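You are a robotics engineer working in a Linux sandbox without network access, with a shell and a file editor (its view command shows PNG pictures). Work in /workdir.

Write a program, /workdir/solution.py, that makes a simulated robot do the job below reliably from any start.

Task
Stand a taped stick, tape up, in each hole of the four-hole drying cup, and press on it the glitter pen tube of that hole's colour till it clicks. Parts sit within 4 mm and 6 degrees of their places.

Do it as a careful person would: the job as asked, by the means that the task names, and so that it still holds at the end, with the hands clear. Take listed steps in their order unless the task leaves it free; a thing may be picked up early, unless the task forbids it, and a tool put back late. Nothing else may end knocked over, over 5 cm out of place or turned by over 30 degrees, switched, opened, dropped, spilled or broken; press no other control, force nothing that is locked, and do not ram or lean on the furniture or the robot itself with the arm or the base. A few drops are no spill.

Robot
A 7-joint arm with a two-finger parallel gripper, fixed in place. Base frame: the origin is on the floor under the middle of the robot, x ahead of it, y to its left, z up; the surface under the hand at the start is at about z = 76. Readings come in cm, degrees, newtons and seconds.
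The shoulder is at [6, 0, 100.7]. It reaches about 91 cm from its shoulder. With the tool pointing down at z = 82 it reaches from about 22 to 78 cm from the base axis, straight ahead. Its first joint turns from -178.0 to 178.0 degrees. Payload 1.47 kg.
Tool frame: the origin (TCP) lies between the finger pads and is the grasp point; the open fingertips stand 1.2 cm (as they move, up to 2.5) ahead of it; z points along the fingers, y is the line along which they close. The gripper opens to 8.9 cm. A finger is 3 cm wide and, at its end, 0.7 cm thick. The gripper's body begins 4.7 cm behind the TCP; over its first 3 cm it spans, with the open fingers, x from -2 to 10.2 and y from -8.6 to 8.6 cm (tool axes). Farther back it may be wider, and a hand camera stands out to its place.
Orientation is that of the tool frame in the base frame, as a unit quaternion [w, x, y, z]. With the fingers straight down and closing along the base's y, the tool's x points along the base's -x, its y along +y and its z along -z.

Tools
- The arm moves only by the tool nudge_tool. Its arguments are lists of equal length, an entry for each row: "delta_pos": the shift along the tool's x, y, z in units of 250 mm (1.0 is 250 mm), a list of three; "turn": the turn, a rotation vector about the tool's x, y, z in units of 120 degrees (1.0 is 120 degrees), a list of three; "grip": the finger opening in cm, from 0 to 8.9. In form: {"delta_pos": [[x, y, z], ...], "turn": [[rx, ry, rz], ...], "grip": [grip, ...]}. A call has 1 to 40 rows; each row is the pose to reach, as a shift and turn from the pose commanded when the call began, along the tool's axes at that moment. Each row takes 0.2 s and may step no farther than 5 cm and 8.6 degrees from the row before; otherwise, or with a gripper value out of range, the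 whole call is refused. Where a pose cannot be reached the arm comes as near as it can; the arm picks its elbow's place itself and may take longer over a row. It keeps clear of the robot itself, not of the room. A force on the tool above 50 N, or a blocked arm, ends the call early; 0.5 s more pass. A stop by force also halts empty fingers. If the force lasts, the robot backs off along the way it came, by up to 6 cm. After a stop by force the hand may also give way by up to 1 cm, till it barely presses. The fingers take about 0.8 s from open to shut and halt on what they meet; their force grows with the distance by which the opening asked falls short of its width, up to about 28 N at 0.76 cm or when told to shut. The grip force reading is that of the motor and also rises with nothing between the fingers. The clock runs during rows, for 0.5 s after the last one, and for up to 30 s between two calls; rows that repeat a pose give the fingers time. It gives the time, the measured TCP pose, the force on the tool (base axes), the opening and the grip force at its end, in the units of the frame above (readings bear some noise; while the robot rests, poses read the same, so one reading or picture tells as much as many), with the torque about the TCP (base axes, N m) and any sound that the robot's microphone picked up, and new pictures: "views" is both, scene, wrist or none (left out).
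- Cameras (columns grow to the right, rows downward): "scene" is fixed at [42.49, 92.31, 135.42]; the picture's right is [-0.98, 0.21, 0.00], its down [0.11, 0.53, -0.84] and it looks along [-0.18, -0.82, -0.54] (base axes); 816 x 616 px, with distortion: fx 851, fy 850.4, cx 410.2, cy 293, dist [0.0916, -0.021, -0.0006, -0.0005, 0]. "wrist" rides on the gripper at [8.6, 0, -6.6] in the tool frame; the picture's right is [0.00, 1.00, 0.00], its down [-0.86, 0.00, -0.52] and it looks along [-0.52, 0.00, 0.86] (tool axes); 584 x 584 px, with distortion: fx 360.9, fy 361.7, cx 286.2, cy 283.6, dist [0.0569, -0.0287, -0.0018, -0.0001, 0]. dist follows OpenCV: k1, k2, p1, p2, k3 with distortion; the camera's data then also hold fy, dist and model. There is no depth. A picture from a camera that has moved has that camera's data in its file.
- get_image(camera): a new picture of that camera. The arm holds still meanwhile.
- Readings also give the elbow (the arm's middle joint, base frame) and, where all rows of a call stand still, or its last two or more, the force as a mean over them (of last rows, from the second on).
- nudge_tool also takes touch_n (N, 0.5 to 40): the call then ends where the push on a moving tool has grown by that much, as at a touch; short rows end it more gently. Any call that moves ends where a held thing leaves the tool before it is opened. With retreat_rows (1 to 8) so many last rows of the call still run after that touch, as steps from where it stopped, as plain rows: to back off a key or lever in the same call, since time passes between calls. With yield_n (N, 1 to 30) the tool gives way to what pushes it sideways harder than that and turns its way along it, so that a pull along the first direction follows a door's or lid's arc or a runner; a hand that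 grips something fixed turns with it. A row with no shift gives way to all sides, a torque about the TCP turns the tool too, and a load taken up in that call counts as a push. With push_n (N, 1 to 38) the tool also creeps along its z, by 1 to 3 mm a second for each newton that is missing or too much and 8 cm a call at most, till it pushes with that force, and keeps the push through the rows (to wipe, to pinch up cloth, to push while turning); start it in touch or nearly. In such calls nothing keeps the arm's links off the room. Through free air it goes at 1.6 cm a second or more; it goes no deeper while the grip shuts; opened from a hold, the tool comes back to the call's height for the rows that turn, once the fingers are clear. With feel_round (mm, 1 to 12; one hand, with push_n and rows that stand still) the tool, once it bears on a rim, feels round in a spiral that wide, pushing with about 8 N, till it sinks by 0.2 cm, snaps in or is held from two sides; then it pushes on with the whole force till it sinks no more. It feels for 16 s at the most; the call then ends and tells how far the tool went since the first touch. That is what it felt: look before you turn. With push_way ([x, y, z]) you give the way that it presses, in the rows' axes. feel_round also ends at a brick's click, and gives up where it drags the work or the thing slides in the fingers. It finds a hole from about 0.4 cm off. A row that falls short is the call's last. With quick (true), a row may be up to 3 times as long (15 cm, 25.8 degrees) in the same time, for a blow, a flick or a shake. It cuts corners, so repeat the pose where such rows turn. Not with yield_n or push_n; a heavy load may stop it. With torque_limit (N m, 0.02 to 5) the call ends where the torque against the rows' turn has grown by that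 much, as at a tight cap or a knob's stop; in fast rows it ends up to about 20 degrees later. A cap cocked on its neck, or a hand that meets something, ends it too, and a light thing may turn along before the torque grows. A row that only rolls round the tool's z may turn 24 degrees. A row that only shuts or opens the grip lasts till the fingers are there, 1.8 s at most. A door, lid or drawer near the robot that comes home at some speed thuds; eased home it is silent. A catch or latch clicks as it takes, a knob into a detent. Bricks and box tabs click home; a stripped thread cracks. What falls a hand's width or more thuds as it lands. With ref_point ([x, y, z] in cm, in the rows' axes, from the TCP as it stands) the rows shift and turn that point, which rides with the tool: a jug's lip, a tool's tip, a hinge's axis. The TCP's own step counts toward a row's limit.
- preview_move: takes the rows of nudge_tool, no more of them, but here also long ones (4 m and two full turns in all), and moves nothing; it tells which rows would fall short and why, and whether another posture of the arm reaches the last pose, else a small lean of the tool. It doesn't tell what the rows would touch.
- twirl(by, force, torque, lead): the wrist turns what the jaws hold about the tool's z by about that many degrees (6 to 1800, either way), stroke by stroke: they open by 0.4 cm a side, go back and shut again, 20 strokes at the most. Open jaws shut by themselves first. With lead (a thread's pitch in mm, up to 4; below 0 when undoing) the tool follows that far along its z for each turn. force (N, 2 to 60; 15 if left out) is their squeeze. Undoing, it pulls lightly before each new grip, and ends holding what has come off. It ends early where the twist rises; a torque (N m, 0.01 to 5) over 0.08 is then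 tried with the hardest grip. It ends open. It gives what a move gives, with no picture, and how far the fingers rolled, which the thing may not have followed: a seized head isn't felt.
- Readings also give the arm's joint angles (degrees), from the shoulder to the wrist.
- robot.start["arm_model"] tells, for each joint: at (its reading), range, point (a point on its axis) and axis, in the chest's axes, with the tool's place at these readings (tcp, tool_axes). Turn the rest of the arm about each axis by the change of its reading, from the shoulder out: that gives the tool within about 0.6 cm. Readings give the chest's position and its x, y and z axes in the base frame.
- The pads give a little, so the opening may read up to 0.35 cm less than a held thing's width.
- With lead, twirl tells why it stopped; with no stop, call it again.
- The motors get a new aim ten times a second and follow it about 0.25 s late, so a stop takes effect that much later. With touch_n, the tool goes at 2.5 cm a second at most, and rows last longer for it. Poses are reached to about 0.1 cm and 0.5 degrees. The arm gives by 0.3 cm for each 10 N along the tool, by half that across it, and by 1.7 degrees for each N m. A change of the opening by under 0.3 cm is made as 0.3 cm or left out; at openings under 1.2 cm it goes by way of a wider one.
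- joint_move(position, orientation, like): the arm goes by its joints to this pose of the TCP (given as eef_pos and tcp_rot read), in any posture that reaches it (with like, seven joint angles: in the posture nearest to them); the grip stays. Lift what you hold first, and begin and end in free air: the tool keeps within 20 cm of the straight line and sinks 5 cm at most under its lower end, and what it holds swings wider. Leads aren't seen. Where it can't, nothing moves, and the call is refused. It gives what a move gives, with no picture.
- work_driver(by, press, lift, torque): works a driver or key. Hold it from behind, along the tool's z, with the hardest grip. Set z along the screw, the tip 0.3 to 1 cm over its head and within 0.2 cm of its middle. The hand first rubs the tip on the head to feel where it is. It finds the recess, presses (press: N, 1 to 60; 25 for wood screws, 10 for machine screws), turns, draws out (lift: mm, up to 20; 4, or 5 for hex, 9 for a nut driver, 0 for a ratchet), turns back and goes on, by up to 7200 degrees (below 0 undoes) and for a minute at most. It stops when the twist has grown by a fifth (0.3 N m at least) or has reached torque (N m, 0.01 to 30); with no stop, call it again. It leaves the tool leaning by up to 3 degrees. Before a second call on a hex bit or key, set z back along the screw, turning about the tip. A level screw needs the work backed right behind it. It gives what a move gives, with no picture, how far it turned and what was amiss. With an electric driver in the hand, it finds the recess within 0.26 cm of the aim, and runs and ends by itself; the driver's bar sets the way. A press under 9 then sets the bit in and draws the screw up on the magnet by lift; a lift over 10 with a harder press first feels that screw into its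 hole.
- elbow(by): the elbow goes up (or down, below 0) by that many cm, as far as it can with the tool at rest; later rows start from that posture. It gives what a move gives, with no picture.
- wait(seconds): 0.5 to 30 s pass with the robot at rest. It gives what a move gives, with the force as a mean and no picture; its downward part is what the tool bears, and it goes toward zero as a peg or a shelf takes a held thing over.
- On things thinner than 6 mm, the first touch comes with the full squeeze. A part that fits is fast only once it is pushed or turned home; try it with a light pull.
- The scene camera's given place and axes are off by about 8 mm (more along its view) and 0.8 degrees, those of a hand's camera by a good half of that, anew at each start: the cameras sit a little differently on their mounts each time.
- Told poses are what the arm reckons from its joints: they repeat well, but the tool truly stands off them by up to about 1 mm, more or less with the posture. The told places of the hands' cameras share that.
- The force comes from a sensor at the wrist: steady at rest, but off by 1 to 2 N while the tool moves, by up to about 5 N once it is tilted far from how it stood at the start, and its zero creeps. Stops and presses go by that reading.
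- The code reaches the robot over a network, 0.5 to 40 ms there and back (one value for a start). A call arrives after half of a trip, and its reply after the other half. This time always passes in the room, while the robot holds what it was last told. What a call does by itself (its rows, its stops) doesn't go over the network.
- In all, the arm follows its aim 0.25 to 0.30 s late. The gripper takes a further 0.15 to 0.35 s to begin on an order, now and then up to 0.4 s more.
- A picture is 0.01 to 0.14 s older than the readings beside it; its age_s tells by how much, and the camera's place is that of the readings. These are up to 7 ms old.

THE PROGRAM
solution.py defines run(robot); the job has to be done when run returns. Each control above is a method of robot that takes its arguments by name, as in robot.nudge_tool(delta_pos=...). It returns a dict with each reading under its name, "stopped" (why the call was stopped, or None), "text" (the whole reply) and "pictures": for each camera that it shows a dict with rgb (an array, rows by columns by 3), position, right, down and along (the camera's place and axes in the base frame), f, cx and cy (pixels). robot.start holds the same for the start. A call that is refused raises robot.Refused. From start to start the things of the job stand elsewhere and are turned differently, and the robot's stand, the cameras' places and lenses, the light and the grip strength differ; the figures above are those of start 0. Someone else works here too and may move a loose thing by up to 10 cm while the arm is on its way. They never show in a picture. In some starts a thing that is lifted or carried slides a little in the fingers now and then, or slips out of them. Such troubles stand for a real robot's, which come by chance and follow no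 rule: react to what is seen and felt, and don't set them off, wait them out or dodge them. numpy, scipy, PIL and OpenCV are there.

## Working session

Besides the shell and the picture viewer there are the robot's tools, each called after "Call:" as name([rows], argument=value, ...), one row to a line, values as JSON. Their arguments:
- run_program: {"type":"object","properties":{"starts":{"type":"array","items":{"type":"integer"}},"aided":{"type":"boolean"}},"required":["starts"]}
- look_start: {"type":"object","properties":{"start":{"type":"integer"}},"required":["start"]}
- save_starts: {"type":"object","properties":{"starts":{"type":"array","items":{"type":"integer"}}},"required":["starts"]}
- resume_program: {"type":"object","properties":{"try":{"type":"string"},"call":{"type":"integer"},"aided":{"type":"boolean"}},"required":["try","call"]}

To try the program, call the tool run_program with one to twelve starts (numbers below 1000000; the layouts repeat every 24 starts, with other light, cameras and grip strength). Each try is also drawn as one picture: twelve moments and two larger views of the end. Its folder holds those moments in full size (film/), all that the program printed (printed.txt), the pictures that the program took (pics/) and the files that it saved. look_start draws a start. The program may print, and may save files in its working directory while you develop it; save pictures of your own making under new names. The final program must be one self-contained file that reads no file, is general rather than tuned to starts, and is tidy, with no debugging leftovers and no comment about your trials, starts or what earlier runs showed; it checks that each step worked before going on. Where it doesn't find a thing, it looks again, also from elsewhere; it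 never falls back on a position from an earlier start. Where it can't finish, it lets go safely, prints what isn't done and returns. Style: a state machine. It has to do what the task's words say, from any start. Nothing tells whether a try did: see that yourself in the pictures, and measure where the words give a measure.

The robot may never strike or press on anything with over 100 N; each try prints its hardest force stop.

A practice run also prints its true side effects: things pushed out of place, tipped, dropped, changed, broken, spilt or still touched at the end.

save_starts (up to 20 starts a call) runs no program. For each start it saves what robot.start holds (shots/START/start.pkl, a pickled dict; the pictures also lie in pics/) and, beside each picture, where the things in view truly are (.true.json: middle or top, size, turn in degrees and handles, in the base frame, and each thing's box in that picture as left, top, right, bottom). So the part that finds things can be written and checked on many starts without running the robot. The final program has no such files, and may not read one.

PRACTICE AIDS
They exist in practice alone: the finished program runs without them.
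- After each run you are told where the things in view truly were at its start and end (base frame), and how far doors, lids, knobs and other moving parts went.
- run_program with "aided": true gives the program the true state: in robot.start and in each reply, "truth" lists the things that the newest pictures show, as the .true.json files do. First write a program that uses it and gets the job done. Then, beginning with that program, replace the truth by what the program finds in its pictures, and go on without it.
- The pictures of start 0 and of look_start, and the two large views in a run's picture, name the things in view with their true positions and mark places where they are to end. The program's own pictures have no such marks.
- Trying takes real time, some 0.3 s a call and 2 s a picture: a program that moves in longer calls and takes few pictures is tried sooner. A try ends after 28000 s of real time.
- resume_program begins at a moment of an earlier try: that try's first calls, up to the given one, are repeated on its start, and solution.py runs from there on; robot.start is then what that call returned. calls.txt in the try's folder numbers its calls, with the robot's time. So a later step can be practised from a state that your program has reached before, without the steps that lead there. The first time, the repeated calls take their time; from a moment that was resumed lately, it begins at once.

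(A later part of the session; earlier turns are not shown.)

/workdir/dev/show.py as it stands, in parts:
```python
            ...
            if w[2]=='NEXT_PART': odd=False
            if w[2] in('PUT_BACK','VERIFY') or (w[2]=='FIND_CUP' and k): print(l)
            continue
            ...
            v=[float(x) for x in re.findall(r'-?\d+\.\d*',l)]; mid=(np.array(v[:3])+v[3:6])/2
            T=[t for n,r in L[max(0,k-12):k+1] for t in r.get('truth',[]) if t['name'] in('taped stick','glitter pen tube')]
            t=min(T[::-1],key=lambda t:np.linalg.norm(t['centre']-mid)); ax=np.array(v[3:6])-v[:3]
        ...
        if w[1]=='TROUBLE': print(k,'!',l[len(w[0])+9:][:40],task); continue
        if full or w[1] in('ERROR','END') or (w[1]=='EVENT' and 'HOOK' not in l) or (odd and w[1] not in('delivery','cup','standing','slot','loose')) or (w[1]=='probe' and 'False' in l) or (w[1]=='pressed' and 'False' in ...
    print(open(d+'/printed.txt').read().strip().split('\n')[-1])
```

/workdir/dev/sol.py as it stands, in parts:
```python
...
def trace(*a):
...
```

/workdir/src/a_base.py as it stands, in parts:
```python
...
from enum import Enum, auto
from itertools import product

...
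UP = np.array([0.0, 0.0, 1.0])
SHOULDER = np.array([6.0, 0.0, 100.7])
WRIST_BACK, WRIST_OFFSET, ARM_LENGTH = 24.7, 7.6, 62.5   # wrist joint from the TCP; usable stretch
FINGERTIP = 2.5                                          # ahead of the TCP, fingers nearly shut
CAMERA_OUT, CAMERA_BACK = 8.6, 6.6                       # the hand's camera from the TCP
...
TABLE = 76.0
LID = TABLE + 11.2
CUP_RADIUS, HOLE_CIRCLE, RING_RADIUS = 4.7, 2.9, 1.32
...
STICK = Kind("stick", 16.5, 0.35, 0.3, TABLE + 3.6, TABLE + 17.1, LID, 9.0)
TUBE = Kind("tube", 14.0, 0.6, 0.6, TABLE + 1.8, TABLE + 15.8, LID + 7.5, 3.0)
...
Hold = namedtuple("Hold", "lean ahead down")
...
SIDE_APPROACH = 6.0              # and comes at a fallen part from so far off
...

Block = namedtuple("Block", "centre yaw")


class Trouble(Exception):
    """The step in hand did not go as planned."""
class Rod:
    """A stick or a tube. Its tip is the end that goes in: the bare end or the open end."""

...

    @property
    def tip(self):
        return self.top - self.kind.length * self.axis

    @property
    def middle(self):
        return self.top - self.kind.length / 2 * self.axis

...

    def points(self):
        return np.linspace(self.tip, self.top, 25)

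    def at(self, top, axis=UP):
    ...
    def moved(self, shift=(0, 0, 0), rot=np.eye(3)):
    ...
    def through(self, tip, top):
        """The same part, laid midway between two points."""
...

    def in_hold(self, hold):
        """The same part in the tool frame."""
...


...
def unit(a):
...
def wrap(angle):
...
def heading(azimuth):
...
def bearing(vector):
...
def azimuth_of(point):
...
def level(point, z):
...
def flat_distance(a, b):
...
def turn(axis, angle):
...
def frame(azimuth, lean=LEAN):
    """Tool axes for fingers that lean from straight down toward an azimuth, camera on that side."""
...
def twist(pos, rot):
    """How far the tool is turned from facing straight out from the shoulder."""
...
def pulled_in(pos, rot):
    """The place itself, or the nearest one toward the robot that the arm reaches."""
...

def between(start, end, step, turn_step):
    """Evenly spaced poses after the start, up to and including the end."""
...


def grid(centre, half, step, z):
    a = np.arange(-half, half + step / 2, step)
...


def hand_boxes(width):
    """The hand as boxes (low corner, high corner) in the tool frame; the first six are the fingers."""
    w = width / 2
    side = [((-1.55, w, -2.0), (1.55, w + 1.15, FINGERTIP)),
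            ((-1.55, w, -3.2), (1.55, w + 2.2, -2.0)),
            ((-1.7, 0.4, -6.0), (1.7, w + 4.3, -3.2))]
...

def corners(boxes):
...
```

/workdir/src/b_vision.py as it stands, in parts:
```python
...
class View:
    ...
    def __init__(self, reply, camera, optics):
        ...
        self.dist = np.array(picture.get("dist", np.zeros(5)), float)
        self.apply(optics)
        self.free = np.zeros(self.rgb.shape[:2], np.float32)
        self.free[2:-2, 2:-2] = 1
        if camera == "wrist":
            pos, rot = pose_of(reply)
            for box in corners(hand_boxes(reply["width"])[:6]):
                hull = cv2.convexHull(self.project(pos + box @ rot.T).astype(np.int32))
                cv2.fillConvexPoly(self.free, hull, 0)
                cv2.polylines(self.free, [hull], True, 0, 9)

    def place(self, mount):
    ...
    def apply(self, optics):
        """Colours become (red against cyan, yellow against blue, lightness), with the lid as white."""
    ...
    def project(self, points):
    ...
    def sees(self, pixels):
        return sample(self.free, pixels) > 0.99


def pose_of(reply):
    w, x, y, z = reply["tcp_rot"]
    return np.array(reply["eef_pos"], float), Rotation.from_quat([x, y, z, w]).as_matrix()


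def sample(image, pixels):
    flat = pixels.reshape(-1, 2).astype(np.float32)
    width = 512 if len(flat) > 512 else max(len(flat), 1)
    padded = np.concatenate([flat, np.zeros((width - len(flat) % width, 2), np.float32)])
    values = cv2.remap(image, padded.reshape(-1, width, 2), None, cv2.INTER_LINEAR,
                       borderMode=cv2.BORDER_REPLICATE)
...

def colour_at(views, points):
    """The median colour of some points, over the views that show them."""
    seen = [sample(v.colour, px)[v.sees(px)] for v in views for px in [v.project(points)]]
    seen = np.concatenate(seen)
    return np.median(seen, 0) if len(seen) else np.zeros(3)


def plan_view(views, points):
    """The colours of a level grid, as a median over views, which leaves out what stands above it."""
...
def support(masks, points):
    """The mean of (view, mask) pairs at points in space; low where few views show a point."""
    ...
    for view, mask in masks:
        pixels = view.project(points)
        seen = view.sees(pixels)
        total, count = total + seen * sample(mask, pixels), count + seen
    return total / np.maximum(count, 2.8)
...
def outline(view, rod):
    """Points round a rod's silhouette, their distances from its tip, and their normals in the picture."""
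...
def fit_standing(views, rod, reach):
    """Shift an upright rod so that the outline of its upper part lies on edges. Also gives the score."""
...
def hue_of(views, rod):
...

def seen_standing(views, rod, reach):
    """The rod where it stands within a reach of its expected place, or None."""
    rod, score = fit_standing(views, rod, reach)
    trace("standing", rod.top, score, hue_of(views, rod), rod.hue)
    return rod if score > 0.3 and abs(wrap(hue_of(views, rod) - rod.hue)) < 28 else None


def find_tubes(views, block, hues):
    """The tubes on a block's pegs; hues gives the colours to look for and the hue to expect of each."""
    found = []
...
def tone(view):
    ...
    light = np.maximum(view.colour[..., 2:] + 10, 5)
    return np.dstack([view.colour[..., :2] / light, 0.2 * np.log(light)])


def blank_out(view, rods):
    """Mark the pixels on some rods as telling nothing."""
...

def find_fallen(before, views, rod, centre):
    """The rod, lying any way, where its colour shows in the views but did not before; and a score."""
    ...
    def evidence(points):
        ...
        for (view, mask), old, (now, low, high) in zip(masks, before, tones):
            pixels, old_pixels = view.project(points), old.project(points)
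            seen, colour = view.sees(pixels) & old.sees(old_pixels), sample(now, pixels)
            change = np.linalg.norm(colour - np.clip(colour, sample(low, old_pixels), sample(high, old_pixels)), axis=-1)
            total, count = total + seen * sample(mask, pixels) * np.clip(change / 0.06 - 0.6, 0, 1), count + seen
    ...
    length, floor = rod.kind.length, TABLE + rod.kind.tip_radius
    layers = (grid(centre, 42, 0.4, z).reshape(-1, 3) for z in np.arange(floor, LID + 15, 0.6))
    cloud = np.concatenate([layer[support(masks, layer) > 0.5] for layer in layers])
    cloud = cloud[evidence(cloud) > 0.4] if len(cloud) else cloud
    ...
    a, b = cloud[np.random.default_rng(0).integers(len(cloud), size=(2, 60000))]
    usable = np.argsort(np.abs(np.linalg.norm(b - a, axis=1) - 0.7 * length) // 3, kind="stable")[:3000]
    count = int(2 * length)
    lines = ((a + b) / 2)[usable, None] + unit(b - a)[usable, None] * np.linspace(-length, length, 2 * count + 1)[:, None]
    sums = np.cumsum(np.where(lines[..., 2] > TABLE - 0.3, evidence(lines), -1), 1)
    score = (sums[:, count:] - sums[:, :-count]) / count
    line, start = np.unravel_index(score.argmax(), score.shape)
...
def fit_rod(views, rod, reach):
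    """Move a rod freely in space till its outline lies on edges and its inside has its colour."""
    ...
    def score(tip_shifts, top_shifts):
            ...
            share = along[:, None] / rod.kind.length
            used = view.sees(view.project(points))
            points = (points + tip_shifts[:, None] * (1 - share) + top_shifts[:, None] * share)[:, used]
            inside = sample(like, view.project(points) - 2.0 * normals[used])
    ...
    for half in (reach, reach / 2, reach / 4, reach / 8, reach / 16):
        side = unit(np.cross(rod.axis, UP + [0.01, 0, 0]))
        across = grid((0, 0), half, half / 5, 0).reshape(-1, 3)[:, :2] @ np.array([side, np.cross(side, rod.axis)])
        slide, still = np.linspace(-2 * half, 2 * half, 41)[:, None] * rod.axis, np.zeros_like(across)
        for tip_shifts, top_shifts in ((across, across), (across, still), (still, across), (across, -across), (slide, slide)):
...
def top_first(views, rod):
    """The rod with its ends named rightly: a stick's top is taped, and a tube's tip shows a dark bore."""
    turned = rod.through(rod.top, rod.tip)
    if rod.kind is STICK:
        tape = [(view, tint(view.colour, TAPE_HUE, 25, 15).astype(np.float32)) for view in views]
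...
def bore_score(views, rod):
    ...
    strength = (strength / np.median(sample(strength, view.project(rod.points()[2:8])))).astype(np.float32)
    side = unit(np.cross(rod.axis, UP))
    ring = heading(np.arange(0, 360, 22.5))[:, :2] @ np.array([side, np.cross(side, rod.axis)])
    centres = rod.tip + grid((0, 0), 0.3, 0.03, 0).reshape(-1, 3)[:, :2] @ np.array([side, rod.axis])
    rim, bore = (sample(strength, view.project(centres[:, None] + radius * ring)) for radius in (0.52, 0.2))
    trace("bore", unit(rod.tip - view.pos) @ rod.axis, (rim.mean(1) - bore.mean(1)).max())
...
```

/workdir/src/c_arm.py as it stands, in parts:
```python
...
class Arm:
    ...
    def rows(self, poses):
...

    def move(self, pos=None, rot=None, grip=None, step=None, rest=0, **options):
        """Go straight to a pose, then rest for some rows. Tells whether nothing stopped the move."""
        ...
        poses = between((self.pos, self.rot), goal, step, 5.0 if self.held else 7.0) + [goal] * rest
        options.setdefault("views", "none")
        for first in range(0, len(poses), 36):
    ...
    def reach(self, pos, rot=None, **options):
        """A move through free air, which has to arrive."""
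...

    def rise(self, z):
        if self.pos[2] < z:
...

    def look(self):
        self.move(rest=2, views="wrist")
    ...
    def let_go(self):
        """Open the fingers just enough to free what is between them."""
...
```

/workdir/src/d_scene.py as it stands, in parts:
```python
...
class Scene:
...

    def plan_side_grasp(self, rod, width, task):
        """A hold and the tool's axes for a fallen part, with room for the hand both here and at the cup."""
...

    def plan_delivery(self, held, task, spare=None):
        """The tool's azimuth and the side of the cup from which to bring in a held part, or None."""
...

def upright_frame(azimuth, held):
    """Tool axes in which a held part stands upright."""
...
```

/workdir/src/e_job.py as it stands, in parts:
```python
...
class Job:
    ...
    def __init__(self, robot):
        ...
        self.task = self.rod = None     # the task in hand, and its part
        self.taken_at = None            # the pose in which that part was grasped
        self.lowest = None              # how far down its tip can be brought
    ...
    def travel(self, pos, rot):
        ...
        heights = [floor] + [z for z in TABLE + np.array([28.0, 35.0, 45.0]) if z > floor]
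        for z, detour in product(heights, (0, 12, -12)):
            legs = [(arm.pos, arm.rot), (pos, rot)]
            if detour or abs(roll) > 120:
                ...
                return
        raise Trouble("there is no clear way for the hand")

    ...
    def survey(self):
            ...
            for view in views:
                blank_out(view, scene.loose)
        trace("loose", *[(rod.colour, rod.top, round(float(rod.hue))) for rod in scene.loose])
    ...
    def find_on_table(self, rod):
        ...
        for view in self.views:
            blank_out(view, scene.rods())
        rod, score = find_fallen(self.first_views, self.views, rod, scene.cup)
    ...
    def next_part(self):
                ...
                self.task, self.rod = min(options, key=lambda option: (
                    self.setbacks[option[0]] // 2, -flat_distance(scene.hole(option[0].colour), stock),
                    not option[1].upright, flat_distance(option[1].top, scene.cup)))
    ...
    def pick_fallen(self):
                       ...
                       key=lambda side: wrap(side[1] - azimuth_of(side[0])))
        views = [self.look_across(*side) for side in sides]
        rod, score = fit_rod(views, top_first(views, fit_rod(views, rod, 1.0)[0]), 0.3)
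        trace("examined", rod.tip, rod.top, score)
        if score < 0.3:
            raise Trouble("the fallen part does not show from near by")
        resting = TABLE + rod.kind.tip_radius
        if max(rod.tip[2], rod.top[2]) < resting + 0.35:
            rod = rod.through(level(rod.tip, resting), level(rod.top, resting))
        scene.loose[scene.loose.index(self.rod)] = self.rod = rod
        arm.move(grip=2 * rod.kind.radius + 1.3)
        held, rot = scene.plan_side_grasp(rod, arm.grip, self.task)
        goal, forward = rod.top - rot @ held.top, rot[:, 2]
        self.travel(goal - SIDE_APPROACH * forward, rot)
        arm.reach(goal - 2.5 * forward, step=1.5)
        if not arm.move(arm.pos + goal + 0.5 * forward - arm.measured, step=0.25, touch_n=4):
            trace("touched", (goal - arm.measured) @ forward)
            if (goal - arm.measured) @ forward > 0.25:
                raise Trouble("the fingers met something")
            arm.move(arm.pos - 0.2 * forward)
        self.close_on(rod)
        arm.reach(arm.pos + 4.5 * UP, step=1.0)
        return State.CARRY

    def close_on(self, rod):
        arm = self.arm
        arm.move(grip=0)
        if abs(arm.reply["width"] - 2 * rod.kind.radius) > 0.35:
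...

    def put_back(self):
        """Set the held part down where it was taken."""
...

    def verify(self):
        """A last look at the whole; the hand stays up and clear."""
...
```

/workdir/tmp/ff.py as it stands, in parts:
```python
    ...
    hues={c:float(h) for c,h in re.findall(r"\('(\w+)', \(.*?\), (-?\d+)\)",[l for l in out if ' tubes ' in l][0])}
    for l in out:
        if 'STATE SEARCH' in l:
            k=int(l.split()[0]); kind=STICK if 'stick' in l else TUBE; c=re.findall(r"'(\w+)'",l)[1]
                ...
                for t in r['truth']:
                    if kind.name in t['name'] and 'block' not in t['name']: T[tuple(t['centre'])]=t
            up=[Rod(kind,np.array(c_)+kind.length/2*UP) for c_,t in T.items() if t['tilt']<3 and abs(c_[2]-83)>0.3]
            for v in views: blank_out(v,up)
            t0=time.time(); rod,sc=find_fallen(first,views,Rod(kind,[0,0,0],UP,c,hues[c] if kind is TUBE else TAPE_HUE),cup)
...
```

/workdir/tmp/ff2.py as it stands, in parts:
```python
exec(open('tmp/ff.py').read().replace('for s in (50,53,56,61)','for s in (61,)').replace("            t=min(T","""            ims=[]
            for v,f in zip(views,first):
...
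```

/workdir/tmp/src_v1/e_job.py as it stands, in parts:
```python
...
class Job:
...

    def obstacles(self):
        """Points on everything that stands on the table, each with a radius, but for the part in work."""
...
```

```bash
cd /workdir && python - <<'E'
def sub(s,a,b,n=1):
    assert s.count(a)>=1,a
    return s.replace(a,b) if n==0 else s.replace(a,b,n)
def cut(s,a,b,new):
    i=s.index(a); j=s.index(b,i); return s[:i]+new+s[j:]
p='src/a_base.py'; s=open(p).read()
s=sub(s,'''    def points(self):''','''    @property
    def axes(self):
        """A frame with z along the rod and x pointing under it."""
        return turn(UP, bearing(self.axis)) @ turn((0, 1, 0), np.degrees(np.arccos(self.axis[2])))

    def points(self):''')
s=sub(s,'''    def in_hold(self''','''    def reversed(self):
        return self.at(self.tip, -self.axis)

    def in_hold(self''')
s=sub(s,'''def between(''','''def column(pos, rot, z):
    """Poses from a pose straight up to a height, giving way toward the robot where the reach ends."""
    return [(pulled_in(level(pos, height), rot), rot) for height in np.linspace(pos[2], z, int((z - pos[2]) / 2) + 2)]


def between(''')
s=sub(s,'''Block = namedtuple("Block", "centre yaw")
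''','''Block = namedtuple("Block", "centre yaw")
''')
s=sub(s,'''FINGERTIP = 2.5                                          # ahead of the TCP, fingers nearly shut''','''FINGERTIP, PAD_HALF = 2.5, 1.55                          # ahead of the TCP when nearly shut; half width''')
s=sub(s,'''((-1.55, w, -2.0), (1.55, w + 1.15, FINGERTIP)),
            ((-1.55, w, -3.2), (1.55, w + 2.2, -2.0)),''','''((-PAD_HALF, w, 1.6), (PAD_HALF, w + 0.8, FINGERTIP)),
            ((-PAD_HALF, w, -2.0), (PAD_HALF, w + 1.15, 1.6)),
            ((-PAD_HALF, w, -3.2), (PAD_HALF, w + 2.2, -2.0)),''')
s=sub(s,'the first six are the fingers','the first eight are the fingers')
open(p,'w').write(s)

p='src/b_vision.py'; s=open(p).read()
s=sub(s,'hand_boxes(reply["width"])[:6]','hand_boxes(reply["width"])[:8]')
s=sub(s,'''        self.apply(optics)
        self.free =''','''        self.apply(optics)
        self.cup = None
        self.free =''')
s=sub(s,'''                hull = cv2.convexHull(self.project(pos + box @ rot.T).astype(np.int32))
                cv2.fillConvexPoly(self.free, hull, 0)
                cv2.polylines(self.free, [hull], True, 0, 9)
''','''                self.blank(pos + box @ rot.T, 9)

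    def blank(self, points, border):
        hull = cv2.convexHull(self.project(points).astype(np.int32))
        cv2.fillConvexPoly(self.free, hull, 0)
        cv2.polylines(self.free, [hull], True, 0, border)

    def allow_for(self, rods, cup):
        """From now on leave out the pixels on some rods, and the points behind the cup."""
        self.cup = cup
        for rod in rods:
            self.blank(outline(self, rod)[0], 5)
''')
s=sub(s,'''        return sample(self.free, pixels) > 0.99
''','''        return sample(self.free, pixels) > 0.99

    def locate(self, points):
        """The pixels of points in space, and whether nothing known hides them."""
        pixels = self.project(points)
        if self.cup is None:
            return pixels, self.sees(pixels)
        sight = self.pos - points
        under_lid = (LID - points[..., 2]) / sight[..., 2]
        nearest = ((self.cup - points) * sight)[..., :2].sum(-1) / ((sight[..., :2] ** 2).sum(-1) + 1e-6)
        passing = points + np.minimum(np.maximum(nearest, 0), under_lid)[..., None] * sight
        return pixels, self.sees(pixels) & ((under_lid < 0) | (flat_distance(passing, self.cup) > CUP_RADIUS))
''')
s=cut(s,'def colour_at(','def plan_view(','''def colour_at(views, points):
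    """The median colour of some points, over the views that show them."""
    colours = np.concatenate([sample(view.colour, pixels)[seen] for view in views for pixels, seen in [view.locate(points)]])
    return np.median(colours, 0) if len(colours) else np.zeros(3)


''')
s=sub(s,'''        pixels = view.project(points)
        seen = view.sees(pixels)
        total, count = total + seen * sample(mask, pixels), count + seen''','''        pixels, seen = view.locate(points)
        total, count = total + seen * sample(mask, pixels), count + seen''')
s=cut(s,'def seen_standing(','def find_tubes(','''def seen_standing(views, rod, reach):
    """The rod where it stands within a reach of its expected place, or None."""
    rod, score = fit_standing(views, rod, reach)
    agree = [abs(wrap(hue_of([view], rod) - rod.hue)) < 28 for view in views if view.locate(rod.top)[1]]
    trace("standing", rod.top, score, hue_of(views, rod), rod.hue, np.array(agree, int))
    return rod if score > (0.3 if len(views) == 1 else 0.42) and sum(agree) > 0.6 * len(agree) else None


''')
s=sub(s,'0.2 * np.log(light)','0.12 * np.log(light)')
s=cut(s,'def blank_out(','def find_fallen(','')
s=sub(s,'''            pixels, old_pixels = view.project(points), old.project(points)
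            seen, colour = view.sees(pixels) & old.sees(old_pixels), sample(now, pixels)
''','''            (pixels, seen), (old_pixels, seen_before) = view.locate(points), old.locate(points)
            seen, colour = seen & seen_before, sample(now, pixels)
''')
s=sub(s,'''    layers = (grid(centre, 42, 0.4, z).reshape(-1, 3) for z in np.arange(floor, LID + 15, 0.6))
''','''    ground = grid(centre, 42, 0.4, 0).reshape(-1, 3)
    ground = ground[flat_distance(ground, SHOULDER) > 32]
    layers = (ground + z * UP for z in np.arange(floor, LID + 15, 0.6))
''')
s=sub(s,'''    sums = np.cumsum(np.where(lines[..., 2] > TABLE - 0.3, evidence(lines), -1), 1)
''','''    aside = 1.6 * heading(bearing(b - a) + 90)[usable, None]
    narrow = evidence(lines) - np.minimum(evidence(lines + aside), evidence(lines - aside))
    sums = np.cumsum(np.where(lines[..., 2] > TABLE - 0.3, narrow, -1), 1)
''')
s=sub(s,'kind="stable")[:3000]','kind="stable")[:2000]')
s=sub(s,'''            used = view.sees(view.project(points))
            points = (points + tip''','''            used = view.locate(points)[1]
            points = (points + tip''')
s=sub(s,'''        side = unit(np.cross(rod.axis, UP + [0.01, 0, 0]))
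        across = grid((0, 0), half, half / 5, 0).reshape(-1, 3)[:, :2] @ np.array([side, np.cross(side, rod.axis)])
''','''        across = grid((0, 0), half, half / 5, 0).reshape(-1, 3) @ rod.axes.T
''')
s=sub(s,'    turned = rod.through(rod.top, rod.tip)\n','    turned = rod.reversed()\n')
s=sub(s,'''    side = unit(np.cross(rod.axis, UP))
    ring = heading(np.arange(0, 360, 22.5))[:, :2] @ np.array([side, np.cross(side, rod.axis)])
    centres = rod.tip + grid((0, 0), 0.3, 0.03, 0).reshape(-1, 3)[:, :2] @ np.array([side, rod.axis])
''','''    ring = heading(np.arange(0, 360, 22.5)) @ rod.axes.T
    centres = rod.tip + grid((0, 0), 0.3, 0.03, 0).reshape(-1, 3)[:, ::-1] @ rod.axes.T
''')
s=s.rstrip('\n')+'''


def bare_places(views, rod, centre):
    """The rod laid flat in each place where the dark table is bare all round it, the nearest first."""
    dark = [(view, ((view.colour[..., 2] < 42) & (flat_distance(view.colour, UP) < 10)).astype(np.float32)) for view in views]
    middles = grid(centre, 30, 2.5, TABLE).reshape(-1, 3)
    patch = np.array(list(product(np.linspace(-1, 1, 15) * (rod.kind.length / 2 + 1.5), np.linspace(-3, 3, 5), [0])))
    places = [rod.at(middle + rod.kind.tip_radius * UP + rod.kind.length / 2 * heading(azimuth), heading(azimuth))
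              for azimuth in np.arange(0, 360, 20.0)
              for middle in middles[support(dark, middles[:, None] + patch @ turn(UP, azimuth).T).min(1) > 0.6]]
    return sorted(places, key=lambda place: flat_distance(place.top, rod.top) + flat_distance(place.tip, rod.tip))


'''
open(p,'w').write(s)

p='src/c_arm.py'; s=open(p).read()
s=cut(s,'    def move(self','        options.setdefault','''    def move(self, pos=None, rot=None, grip=None, step=None, rest=0, via=(), **options):
        """Go straight to a pose, then rest for some rows. Tells whether nothing stopped the move."""
        goal = (self.pos if pos is None else pos, self.rot if rot is None else rot)
        self.grip = self.grip if grip is None else grip
        step, turn_step = (step or 2.5, 5.0) if self.held else (step or 4.0, 7.0)
        poses = path([(self.pos, self.rot), *via, goal], step, turn_step) + [goal] * rest
''')
s=cut(s,'    def rise(self','    def look(self','''    def follow(self, poses):
        """Go through poses in free air, unless the hand is at the last one already."""
        pos, rot = poses[-1]
        if np.linalg.norm(pos - self.pos) > 0.05 or not np.allclose(rot, self.rot, atol=0.005):
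            self.reach(pos, rot, via=poses[1:-1])

    def rise(self, z):
        self.follow(column(self.pos, self.rot, max(z, self.pos[2])))

''')
open(p,'w').write(s)

p='src/a_base.py'; s=open(p).read()
s=cut(s,'def between(','def grid(','''def path(corners, step, turn_step):
    """Closely spaced poses on straight lines through some poses, the first left out."""
    poses = []
    for (p0, r0), (p1, r1) in zip(corners, corners[1:]):
        spin = Rotation.from_matrix(r0.T @ r1).as_rotvec(degrees=True)
        count = int(max(1, np.ceil(np.linalg.norm(p1 - p0) / step), np.ceil(np.linalg.norm(spin) / turn_step)))
        poses += [(p0 + t * (p1 - p0), r0 @ turn(spin, t)) for t in np.arange(1, count + 1) / count]
    return poses


''')
s=sub(s,'def path(corners, step, turn_step):','def path(stops, step, turn_step):'); s=sub(s,'zip(corners, corners[1:])','zip(stops, stops[1:])')
s=sub(s,'''    return [(pulled_in(level(pos, height), rot), rot) for height in np.linspace(pos[2], z, int((z - pos[2]) / 2) + 2)]''',
'''    heights = np.linspace(pos[2], z, int((z - pos[2]) / 2.4) + 2)
    return [(pos, rot)] + [(pulled_in(level(pos, height), rot), rot) for height in heights[1:]]''')
open(p,'w').write(s)

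p='src/d_scene.py'; s=open(p).read()
s=cut(s,'    def plan_side_grasp(','    def plan_delivery(','''    def side_grasps(self, rod, holds, width, spare):
        """The tool's pose for each of some holds on a fallen part that the hand has room for."""
        for hold in holds:
            def pose(roll, back=0.0):
                rot = rod.axes @ frame(roll, hold.lean)
                return rod.top - rot @ (rod.in_hold(hold).top + back * UP), rot

            def merit(roll):
                return self.room([pose(roll, back) for back in (0.45, 2.0, 4.0, SIDE_APPROACH)], width, spare=spare) - abs(roll) / 200

            roll = max((0, 4, -4, 8, -8, 15, -15, 30, -30, 45, -45), key=merit)
            if merit(roll) > 0.2:
                trace("side grasp", hold, roll, merit(roll))
                yield pose(roll)

    def plan_side_grasp(self, rod, width, task, spare):
        """A pose in which to take a fallen part so that it can go straight into its place, or None."""
        depths = ((50, 0.5), (75, 1.0), (90, 1.2), (90, 1.7), (90, shallowest(rod.kind, 90)))
        holds = [Hold(lean, ahead, down) for down in (1.6, 4.6, 3.0, 6.0, 7.5, 9.0) for lean, ahead in depths]
        for pos, rot in self.side_grasps(rod, holds, width, spare):
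            if self.plan_delivery(rod.moved(-pos).moved(rot=rot.T), task, spare):
                return pos, rot
        return None

    def plan_fetch(self, rod, width, task, places):
        """Poses in which to take a fallen part any way at all, and to lay it down in a better place."""
        kind = rod.kind
        holds = [Hold(90, shallowest(kind, 90), down) for down in (1.6, 4.6, 7.5, 0.3, -0.6)]
        holds += [Hold(lean, shallowest(kind, lean), kind.length - up) for lean in (120, 135) for up in (2.8, 6.0)]
        easy = [Hold(90, shallowest(kind, 90), 1.6)]
        places = list(islice((place for place in places if any(self.side_grasps(place, easy, width + 3, rod))), 40))
        for hold, way in product(holds, (rod, rod.reversed())):
            for (pos, rot), place in product(self.side_grasps(way, [hold], width, rod), places):
                change = place.axes @ rod.axes.T
                there = place.top + change @ (pos - rod.top)
                if self.room([(there + rise * UP, change @ rot) for rise in (1.0, 3.0, 5.0, 8.0)], width, spare=rod) > 0.5:
                    trace("fetch to", place.tip, place.top)
                    return (pos, rot), (there, change @ rot)
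        raise Trouble("there is no room to take hold of the fallen part")

''')
s=sub(s,'''def upright_frame(''','''def shallowest(kind, lean):
    """How far ahead of the TCP a part lies when the fingertips all but touch what it rests on."""
    s, c = np.sin(np.radians(lean)), np.cos(np.radians(lean))
    return FINGERTIP + (PAD_HALF * abs(c) - kind.tip_radius + 0.1) / s


def upright_frame(''')
s=sub(s,'''    def obstacles(self''','''    def settled(self, rod):
        """A fallen rod with each end that is about on the ground put right on it."""
        ends = [(end, self.ground(end) + rod.kind.tip_radius) for end in (rod.tip, rod.top)]
        return rod.through(*[level(end, z) if abs(end[2] - z) < 0.55 else end for end, z in ends])

    def obstacles(self''')
open(p,'w').write(s)

p='src/a_base.py'; s=open(p).read()
s=sub(s,'from itertools import product','from itertools import islice, product'); open(p,'w').write(s)

p='src/e_job.py'; s=open(p).read()
s=cut(s,'            legs = [(arm.pos, arm.rot), (pos, rot)]','        raise Trouble("there is no clear way','''            ascent, descent = column(arm.pos, arm.rot, z), column(pos, rot, z)[::-1]
            crossing = [ascent[-1], descent[0]]
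            if detour or abs(roll) > 120:
                middle = level((arm.pos + pos) / 2 + detour * aside, z)
                halfway = frame(azimuth_of(middle) + twist(arm.pos, arm.rot) + roll / 2)
                crossing.insert(1, (pulled_in(middle, halfway), halfway))
            legs = ((ascent, min(gap([(arm.pos, arm.rot)]) - 0.2, 0.1)), (crossing, 1.0), (descent, 0.1))
            if all(gap(path(stops, 1.5, 5.0)) > least for stops, least in legs):
                for stops, _ in legs:
                    arm.follow(stops)
                return
''')
s=sub(s,'''        for z, detour in product(heights''','''        gap = partial(self.scene.clearance, width=arm.reply["width"], held=arm.held)
        for z, detour in product(heights''')
s=sub(s,'''                blank_out(view, scene.loose)''','''                view.allow_for(scene.loose, scene.cup)''')
s=sub(s,'''            blank_out(view, scene.rods())''','''            view.allow_for(scene.rods(), scene.cup)''')
s=cut(s,'        views = [self.look_across(*side)','    def close_on(','''        views = [self.look_across(*side) for side in sides]
        for view in views:
            view.allow_for([other for other in scene.rods() if other is not rod], scene.cup)
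        rod, score = fit_rod(views, top_first(views, fit_rod(views, rod, 1.0)[0]), 0.3)
        trace("examined", rod.tip, rod.top, score)
        if score < 0.3:
            raise Trouble("the fallen part does not show from near by")
        scene.loose[scene.loose.index(self.rod)] = self.rod = rod = scene.settled(rod)
        arm.move(grip=2 * rod.kind.radius + 1.1)
        grasp, lay_down = scene.plan_side_grasp(rod, arm.grip, self.task, rod), None
        if not grasp:
            grasp, lay_down = scene.plan_fetch(rod, arm.grip, self.task, bare_places(self.views, rod, scene.cup))
        goal, forward = grasp[0], grasp[1][:, 2]
        self.travel(goal - SIDE_APPROACH * forward, grasp[1])
        arm.reach(goal - 2.5 * forward, step=1.5)
        if not arm.move(arm.pos + goal + 0.5 * forward - arm.measured, step=0.25, touch_n=4):
            trace("touched", (goal - arm.measured) @ forward)
            if (goal - arm.measured) @ forward > 1.2:
                raise Trouble("the fingers met something")
            arm.move(arm.pos + 0.15 * UP)
        self.close_on(rod)
        arm.reach(arm.pos + 4.5 * UP, step=1.0)
        self.put_at = lay_down or self.put_at
        return State.PUT_DOWN if lay_down else State.CARRY

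''')
s=sub(s,'self.taken_at = None            # the pose in which that part was grasped','self.put_at = None              # a pose in which that part can be set down')
s=sub(s,'self.taken_at','self.put_at',0); s=sub(s,'PUT_BACK','PUT_DOWN',0)
s=cut(s,'    def put_back(','    def verify(','''    def put_down(self):
        """Set the held part down, where it was taken or in a better place, and take stock anew."""
        arm, (pos, rot) = self.arm, self.put_at
        self.travel(pos + 4.5 * UP, rot)
        arm.move(pos - 0.3 * UP, step=0.4, touch_n=3)
        arm.let_go()
        arm.reach(arm.pos + 4.0 * UP, step=1.0)
        self.setbacks[self.task] += 1
        return State.SURVEY

''')
s=sub(s,'self.setbacks[option[0]] // 2','self.setbacks[option[0]] // 3')
open(p,'w').write(s)
p='src/a_base.py'; s=open(p).read()
s=sub(s,'from itertools','from functools import partial\nfrom itertools'); open(p,'w').write(s)
s=open('tmp/ff.py').read().replace('blank_out(v,up)','v.allow_for(up,cup)').replace("    for l in out:\n","""    st=[Rod(STICK if 'stick' in t['name'] else TUBE,np.array(t['centre'])+t['size'][2]/2*UP) for t in L[0][1]['truth'] if t['name'] in('taped stick','glitter pen tube')]
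    for v in first: v.allow_for(st,cup)
    for l in out:
""").replace("if kind.name in t['name'] and 'block' not in t['name']","if t['name'] in('taped stick','glitter pen tube')").replace("Rod(kind,np.array(c_)+kind.length/2*UP) for c_,t in T.items() if t['tilt']<3","Rod(STICK if 'stick' in t['name'] else TUBE,np.array(c_)+t['size'][2]/2*UP) for c_,t in T.items() if t['tilt']<5")
open('tmp/ff.py','w').write(s)
s=open('dev/show.py').read().replace("'PUT_BACK'","'PUT_DOWN'").replace("'slot','loose'","'slot','loose','side'"); open('dev/show.py','w').write(s)
E
python dev/build.py none; python tmp/ff.py
```

```text
50 118 stick teal score 0.98 [-0.04 -0.23  0.5 ] fit 0.70 [-0.01 -0.08  0.29] tilt 90 90 [39.1, 41.1, 80.0] 2.7s
50 170 tube orange score 0.95 [0.25 0.32 0.  ] fit 0.67 [ 0.2  -0.02 -0.07] tilt 94 90 [54.8, 35.8, 76.6] 2.2s
50 221 tube yellow score 0.83 [-0.04 -0.34  0.55] fit 0.44 [0.04 0.05 0.12] tilt 1 0 [55.9, 27.8, 83.0] 2.6s
50 273 tube red score 1.00 [ 0.43 -0.16 -0.9 ] fit 0.58 [ 0.21 -0.11 -0.08] tilt 96 97 [55.9, 22.1, 77.5] 2.1s
53 118 stick yellow score 1.00 [-0.17 -0.22  0.5 ] fit 0.76 [-0.08 -0.13  0.22] tilt 90 90 [26.6, 41.3, 76.4] 2.8s
53 170 tube red score 0.91 [ 0.19 -0.15  0.95] fit 0.39 [-0.08  0.05  0.37] tilt 0 0 [48.2, 32.5, 83.0] 2.1s
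53 227 tube orange score 0.65 [ 0.14 -0.47  3.47] fit 0.32 [-0.08  0.04  3.45] tilt 1 0 [48.2, 32.5, 83.0] 2.1s
56 118 stick red score 1.00 [-0.    0.06  0.16] fit 0.86 [0.06 0.04 0.04] tilt 90 90 [44.1, 69.9, 76.4] 2.8s
56 172 tube orange score 0.00 [-44.3 -44.9 -93.4] fit 0.00 [-44.3 -44.9 -93.4] tilt 0 0 [44.3, 44.9, 86.4] 1.5s
61 118 stick yellow score 0.49 [ 1.84 -8.69 -2.01] fit 0.25 [ 0.91 -8.92 -4.09] tilt 25 3 [42.6, 60.6, 84.9] 2.9s
61 158 tube red score 0.00 [-51.8 -39.1 -93.4] fit 0.00 [-51.8 -39.1 -93.4] tilt 0 0 [51.8, 39.1, 86.4] 1.4s
61 206 tube teal score 1.00 [-0.05  0.38  0.29] fit 0.62 [-0.07  0.13  0.24] tilt 87 90 [55.5, 16.2, 76.6] 2.2s
61 258 tube orange score 0.43 [-3.68  2.84 -1.65] fit 0.36 [-3.83  3.93 -0.51] tilt 12 0 [66.0, 21.1, 84.8] 2.6s
```

```bash
cd /workdir && wc -l src/*.py dev/*.py && cat src/a_base.py
```

```text
   216 src/a_base.py
   454 src/b_vision.py
    91 src/c_arm.py
   167 src/d_scene.py
   421 src/e_job.py
    11 dev/build.py
    11 dev/data.py
    23 dev/e1.py
    52 dev/e2.py
    81 dev/e3.py
    87 dev/e3b.py
    94 dev/e3c.py
    87 dev/e3q.py
    27 dev/ev.py
    38 dev/harness.py
    22 dev/hook_drop.py
    32 dev/kin.py
    39 dev/lib0.py
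    49 dev/lib1.py
    12 dev/logs.py
    10 dev/mont.py
    33 dev/show.py
  1353 dev/sol.py
    14 dev/summ.py
    20 dev/t1.py
    91 dev/v0.py
    44 dev/v1.py
    23 dev/v2.py
  3602 total
"""Stand a taped stick in each hole of the drying cup and click the matching glitter tube onto it.

Lengths are in cm, angles in degrees, forces in N, and places in the robot's base frame.
"""
from collections import Counter, namedtuple
from enum import Enum, auto
from functools import partial
from itertools import islice, product

import cv2
import numpy as np
from scipy.optimize import least_squares, linear_sum_assignment
from scipy.spatial.transform import Rotation

# ---------------------------------------------------------------- the robot and the parts

UP = np.array([0.0, 0.0, 1.0])
SHOULDER = np.array([6.0, 0.0, 100.7])
WRIST_BACK, WRIST_OFFSET, ARM_LENGTH = 24.7, 7.6, 62.5   # wrist joint from the TCP; usable stretch
FINGERTIP, PAD_HALF = 2.5, 1.55                          # ahead of the TCP when nearly shut; half width
CAMERA_OUT, CAMERA_BACK = 8.6, 6.6                       # the hand's camera from the TCP
WIDE_OPEN = 8.5
LEAN = 25.0                                              # the tool's usual outward lean

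TABLE = 76.0
LID = TABLE + 11.2
CUP_RADIUS, HOLE_CIRCLE, RING_RADIUS = 4.7, 2.9, 1.32
BLOCK_HALF = np.array([8.5, 3.5])
PEG_HEIGHT = 2.8
SLOTS = 4.2 * np.array([-1.5, -0.5, 0.5, 1.5])
TAPE_LENGTH = 3.0
ROUNDING = 0.3                                           # of the edge at a part's top
OVERHEAD = TABLE + 37                                    # the empty hand clears everything from here up

RING_HUES = {"red": -2.0, "orange": 19.0, "yellow": 50.0, "teal": 180.0}
TAPE_HUE, WOOD_HUE = -140.0, 35.0

# mouth: the height at which the part's tip starts to go in; depth: how far it goes in from there
Kind = namedtuple("Kind", "name length radius tip_radius block_top stock_top mouth depth")
STICK = Kind("stick", 16.5, 0.35, 0.3, TABLE + 3.6, TABLE + 17.1, LID, 9.0)
TUBE = Kind("tube", 14.0, 0.6, 0.6, TABLE + 1.8, TABLE + 15.8, LID + 7.5, 3.0)

Task = namedtuple("Task", "kind colour")
TASKS = [Task(kind, colour) for kind in (STICK, TUBE) for colour in RING_HUES]

# How a part sits in the fingers: the angle between the two, how far ahead of the TCP the part
# passes, and how far under its top.
Hold = namedtuple("Hold", "lean ahead down")
TOP_HOLD = Hold(LEAN, 0.0, 1.2)

PICK_LOOKS = [(7, 9), (1, 5)]    # the hand looks at a standing part from so far back and above its top
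SIDE_APPROACH = 6.0              # and comes at a fallen part from so far off
PROBES = [radius * np.array([np.cos(a), np.sin(a), 0]) for radius, count in ((0, 1), (0.25, 6), (0.5, 12))
          for a in np.linspace(0, 2 * np.pi, count, endpoint=False)]
MOST_SETBACKS, MOST_PRESSES = 5, 3

Block = namedtuple("Block", "centre yaw")


class Trouble(Exception):
    """The step in hand did not go as planned."""


class Rod:
    """A stick or a tube. Its tip is the end that goes in: the bare end or the open end."""

    def __init__(self, kind, top, axis=UP, colour=None, hue=TAPE_HUE):
        self.kind, self.top, self.axis = kind, np.array(top, float), unit(axis)
        self.colour, self.hue = colour, hue

    @property
    def tip(self):
        return self.top - self.kind.length * self.axis

    @property
    def middle(self):
        return self.top - self.kind.length / 2 * self.axis

    @property
    def upright(self):
        return self.axis[2] > np.cos(np.radians(8))

    @property
    def axes(self):
        """A frame with z along the rod and x pointing under it."""
        return turn(UP, bearing(self.axis)) @ turn((0, 1, 0), np.degrees(np.arccos(self.axis[2])))

    def points(self):
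        return np.linspace(self.tip, self.top, 25)

    def at(self, top, axis=UP):
        return Rod(self.kind, top, axis, self.colour, self.hue)

    def moved(self, shift=(0, 0, 0), rot=np.eye(3)):
        return self.at(rot @ self.top + shift, rot @ self.axis)

    def through(self, tip, top):
        """The same part, laid midway between two points."""
        return self.at((tip + top + self.kind.length * unit(top - tip)) / 2, top - tip)

    def reversed(self):
        return self.at(self.tip, -self.axis)

    def in_hold(self, hold):
        """The same part in the tool frame."""
        axis = frame(0.0, hold.lean)[2]
        return self.at(hold.ahead * UP + hold.down * axis, axis)


# ---------------------------------------------------------------- geometry

def unit(a):
    return a / np.maximum(np.linalg.norm(a, axis=-1, keepdims=True), 1e-9)


def wrap(angle):
    return (angle + 180.0) % 360.0 - 180.0


def heading(azimuth):
    a = np.radians(azimuth)
    return np.stack([np.cos(a), np.sin(a), np.zeros_like(a)], -1)


def bearing(vector):
    return np.degrees(np.arctan2(vector[..., 1], vector[..., 0]))


def azimuth_of(point):
    return bearing(point - SHOULDER)


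def level(point, z):
    return np.array([point[0], point[1], z], float)


def flat_distance(a, b):
    return np.linalg.norm(a[..., :2] - b[..., :2], axis=-1)


def turn(axis, angle):
    return Rotation.from_rotvec(np.radians(angle) * np.asarray(axis, float)).as_matrix()


def frame(azimuth, lean=LEAN):
    """Tool axes for fingers that lean from straight down toward an azimuth, camera on that side."""
    out, s, c = heading(azimuth), np.sin(np.radians(lean)), np.cos(np.radians(lean))
    z, x = s * out - c * UP, c * out + s * UP
    return np.column_stack([x, np.cross(z, x), z])


def twist(pos, rot):
    """How far the tool is turned from facing straight out from the shoulder."""
    return wrap(bearing(rot[:, 1]) + 90 - azimuth_of(pos))


def in_reach(pos, rot):
    arm = pos - WRIST_BACK * rot[:, 2] - SHOULDER
    along = arm @ rot[:, 2]
    return np.hypot(along, np.linalg.norm(arm - along * rot[:, 2]) - WRIST_OFFSET) <= ARM_LENGTH


def pulled_in(pos, rot):
    """The place itself, or the nearest one toward the robot that the arm reaches."""
    inward = -heading(azimuth_of(pos))
    return next((p for p in pos + np.arange(0, 40, 0.5)[:, None] * inward if in_reach(p, rot)), pos)


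def column(pos, rot, z):
    """Poses from a pose straight up to a height, giving way toward the robot where the reach ends."""
    heights = np.linspace(pos[2], z, int((z - pos[2]) / 2.4) + 2)
    return [(pos, rot)] + [(pulled_in(level(pos, height), rot), rot) for height in heights[1:]]


def path(stops, step, turn_step):
    """Closely spaced poses on straight lines through some poses, the first left out."""
    poses = []
    for (p0, r0), (p1, r1) in zip(stops, stops[1:]):
        spin = Rotation.from_matrix(r0.T @ r1).as_rotvec(degrees=True)
        count = int(max(1, np.ceil(np.linalg.norm(p1 - p0) / step), np.ceil(np.linalg.norm(spin) / turn_step)))
        poses += [(p0 + t * (p1 - p0), r0 @ turn(spin, t)) for t in np.arange(1, count + 1) / count]
    return poses


def grid(centre, half, step, z):
    a = np.arange(-half, half + step / 2, step)
    x, y = np.meshgrid(centre[0] + a, centre[1] + a, indexing="ij")
    return np.stack([x, y, np.full_like(x, z)], -1)


def hand_boxes(width):
    """The hand as boxes (low corner, high corner) in the tool frame; the first eight are the fingers."""
    w = width / 2
    side = [((-PAD_HALF, w, 1.6), (PAD_HALF, w + 0.8, FINGERTIP)),
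            ((-PAD_HALF, w, -2.0), (PAD_HALF, w + 1.15, 1.6)),
            ((-PAD_HALF, w, -3.2), (PAD_HALF, w + 2.2, -2.0)),
            ((-1.7, 0.4, -6.0), (1.7, w + 4.3, -3.2))]
    mirrored = [((lo[0], -hi[1], lo[2]), (hi[0], -lo[1], hi[2])) for lo, hi in side]
    body = [((-2.4, -5.8, -16.0), (3.8, 5.8, -4.7)),
            ((-4.7, -2.0, -12.5), (-2.0, 2.0, -6.5)),
            ((3.8, -2.4, -12.0), (10.3, 2.4, -4.7)),
            ((-4.5, -4.5, -19.0), (4.5, 4.5, -12.0)),
            ((-8.0, -8.0, -30.0), (8.0, 8.0, -19.0))]
    return np.array(side + mirrored + body)


def corners(boxes):
    return np.stack([np.stack([boxes[:, i, 0], boxes[:, j, 1], boxes[:, k, 2]], -1)
                     for i, j, k in product((0, 1), repeat=3)], 1)


def distance_to_rod(points, rod):
    along = np.clip((points - rod.tip) @ rod.axis, 0, rod.kind.length)
    return np.linalg.norm(points - rod.tip - along[..., None] * rod.axis, axis=-1)
```

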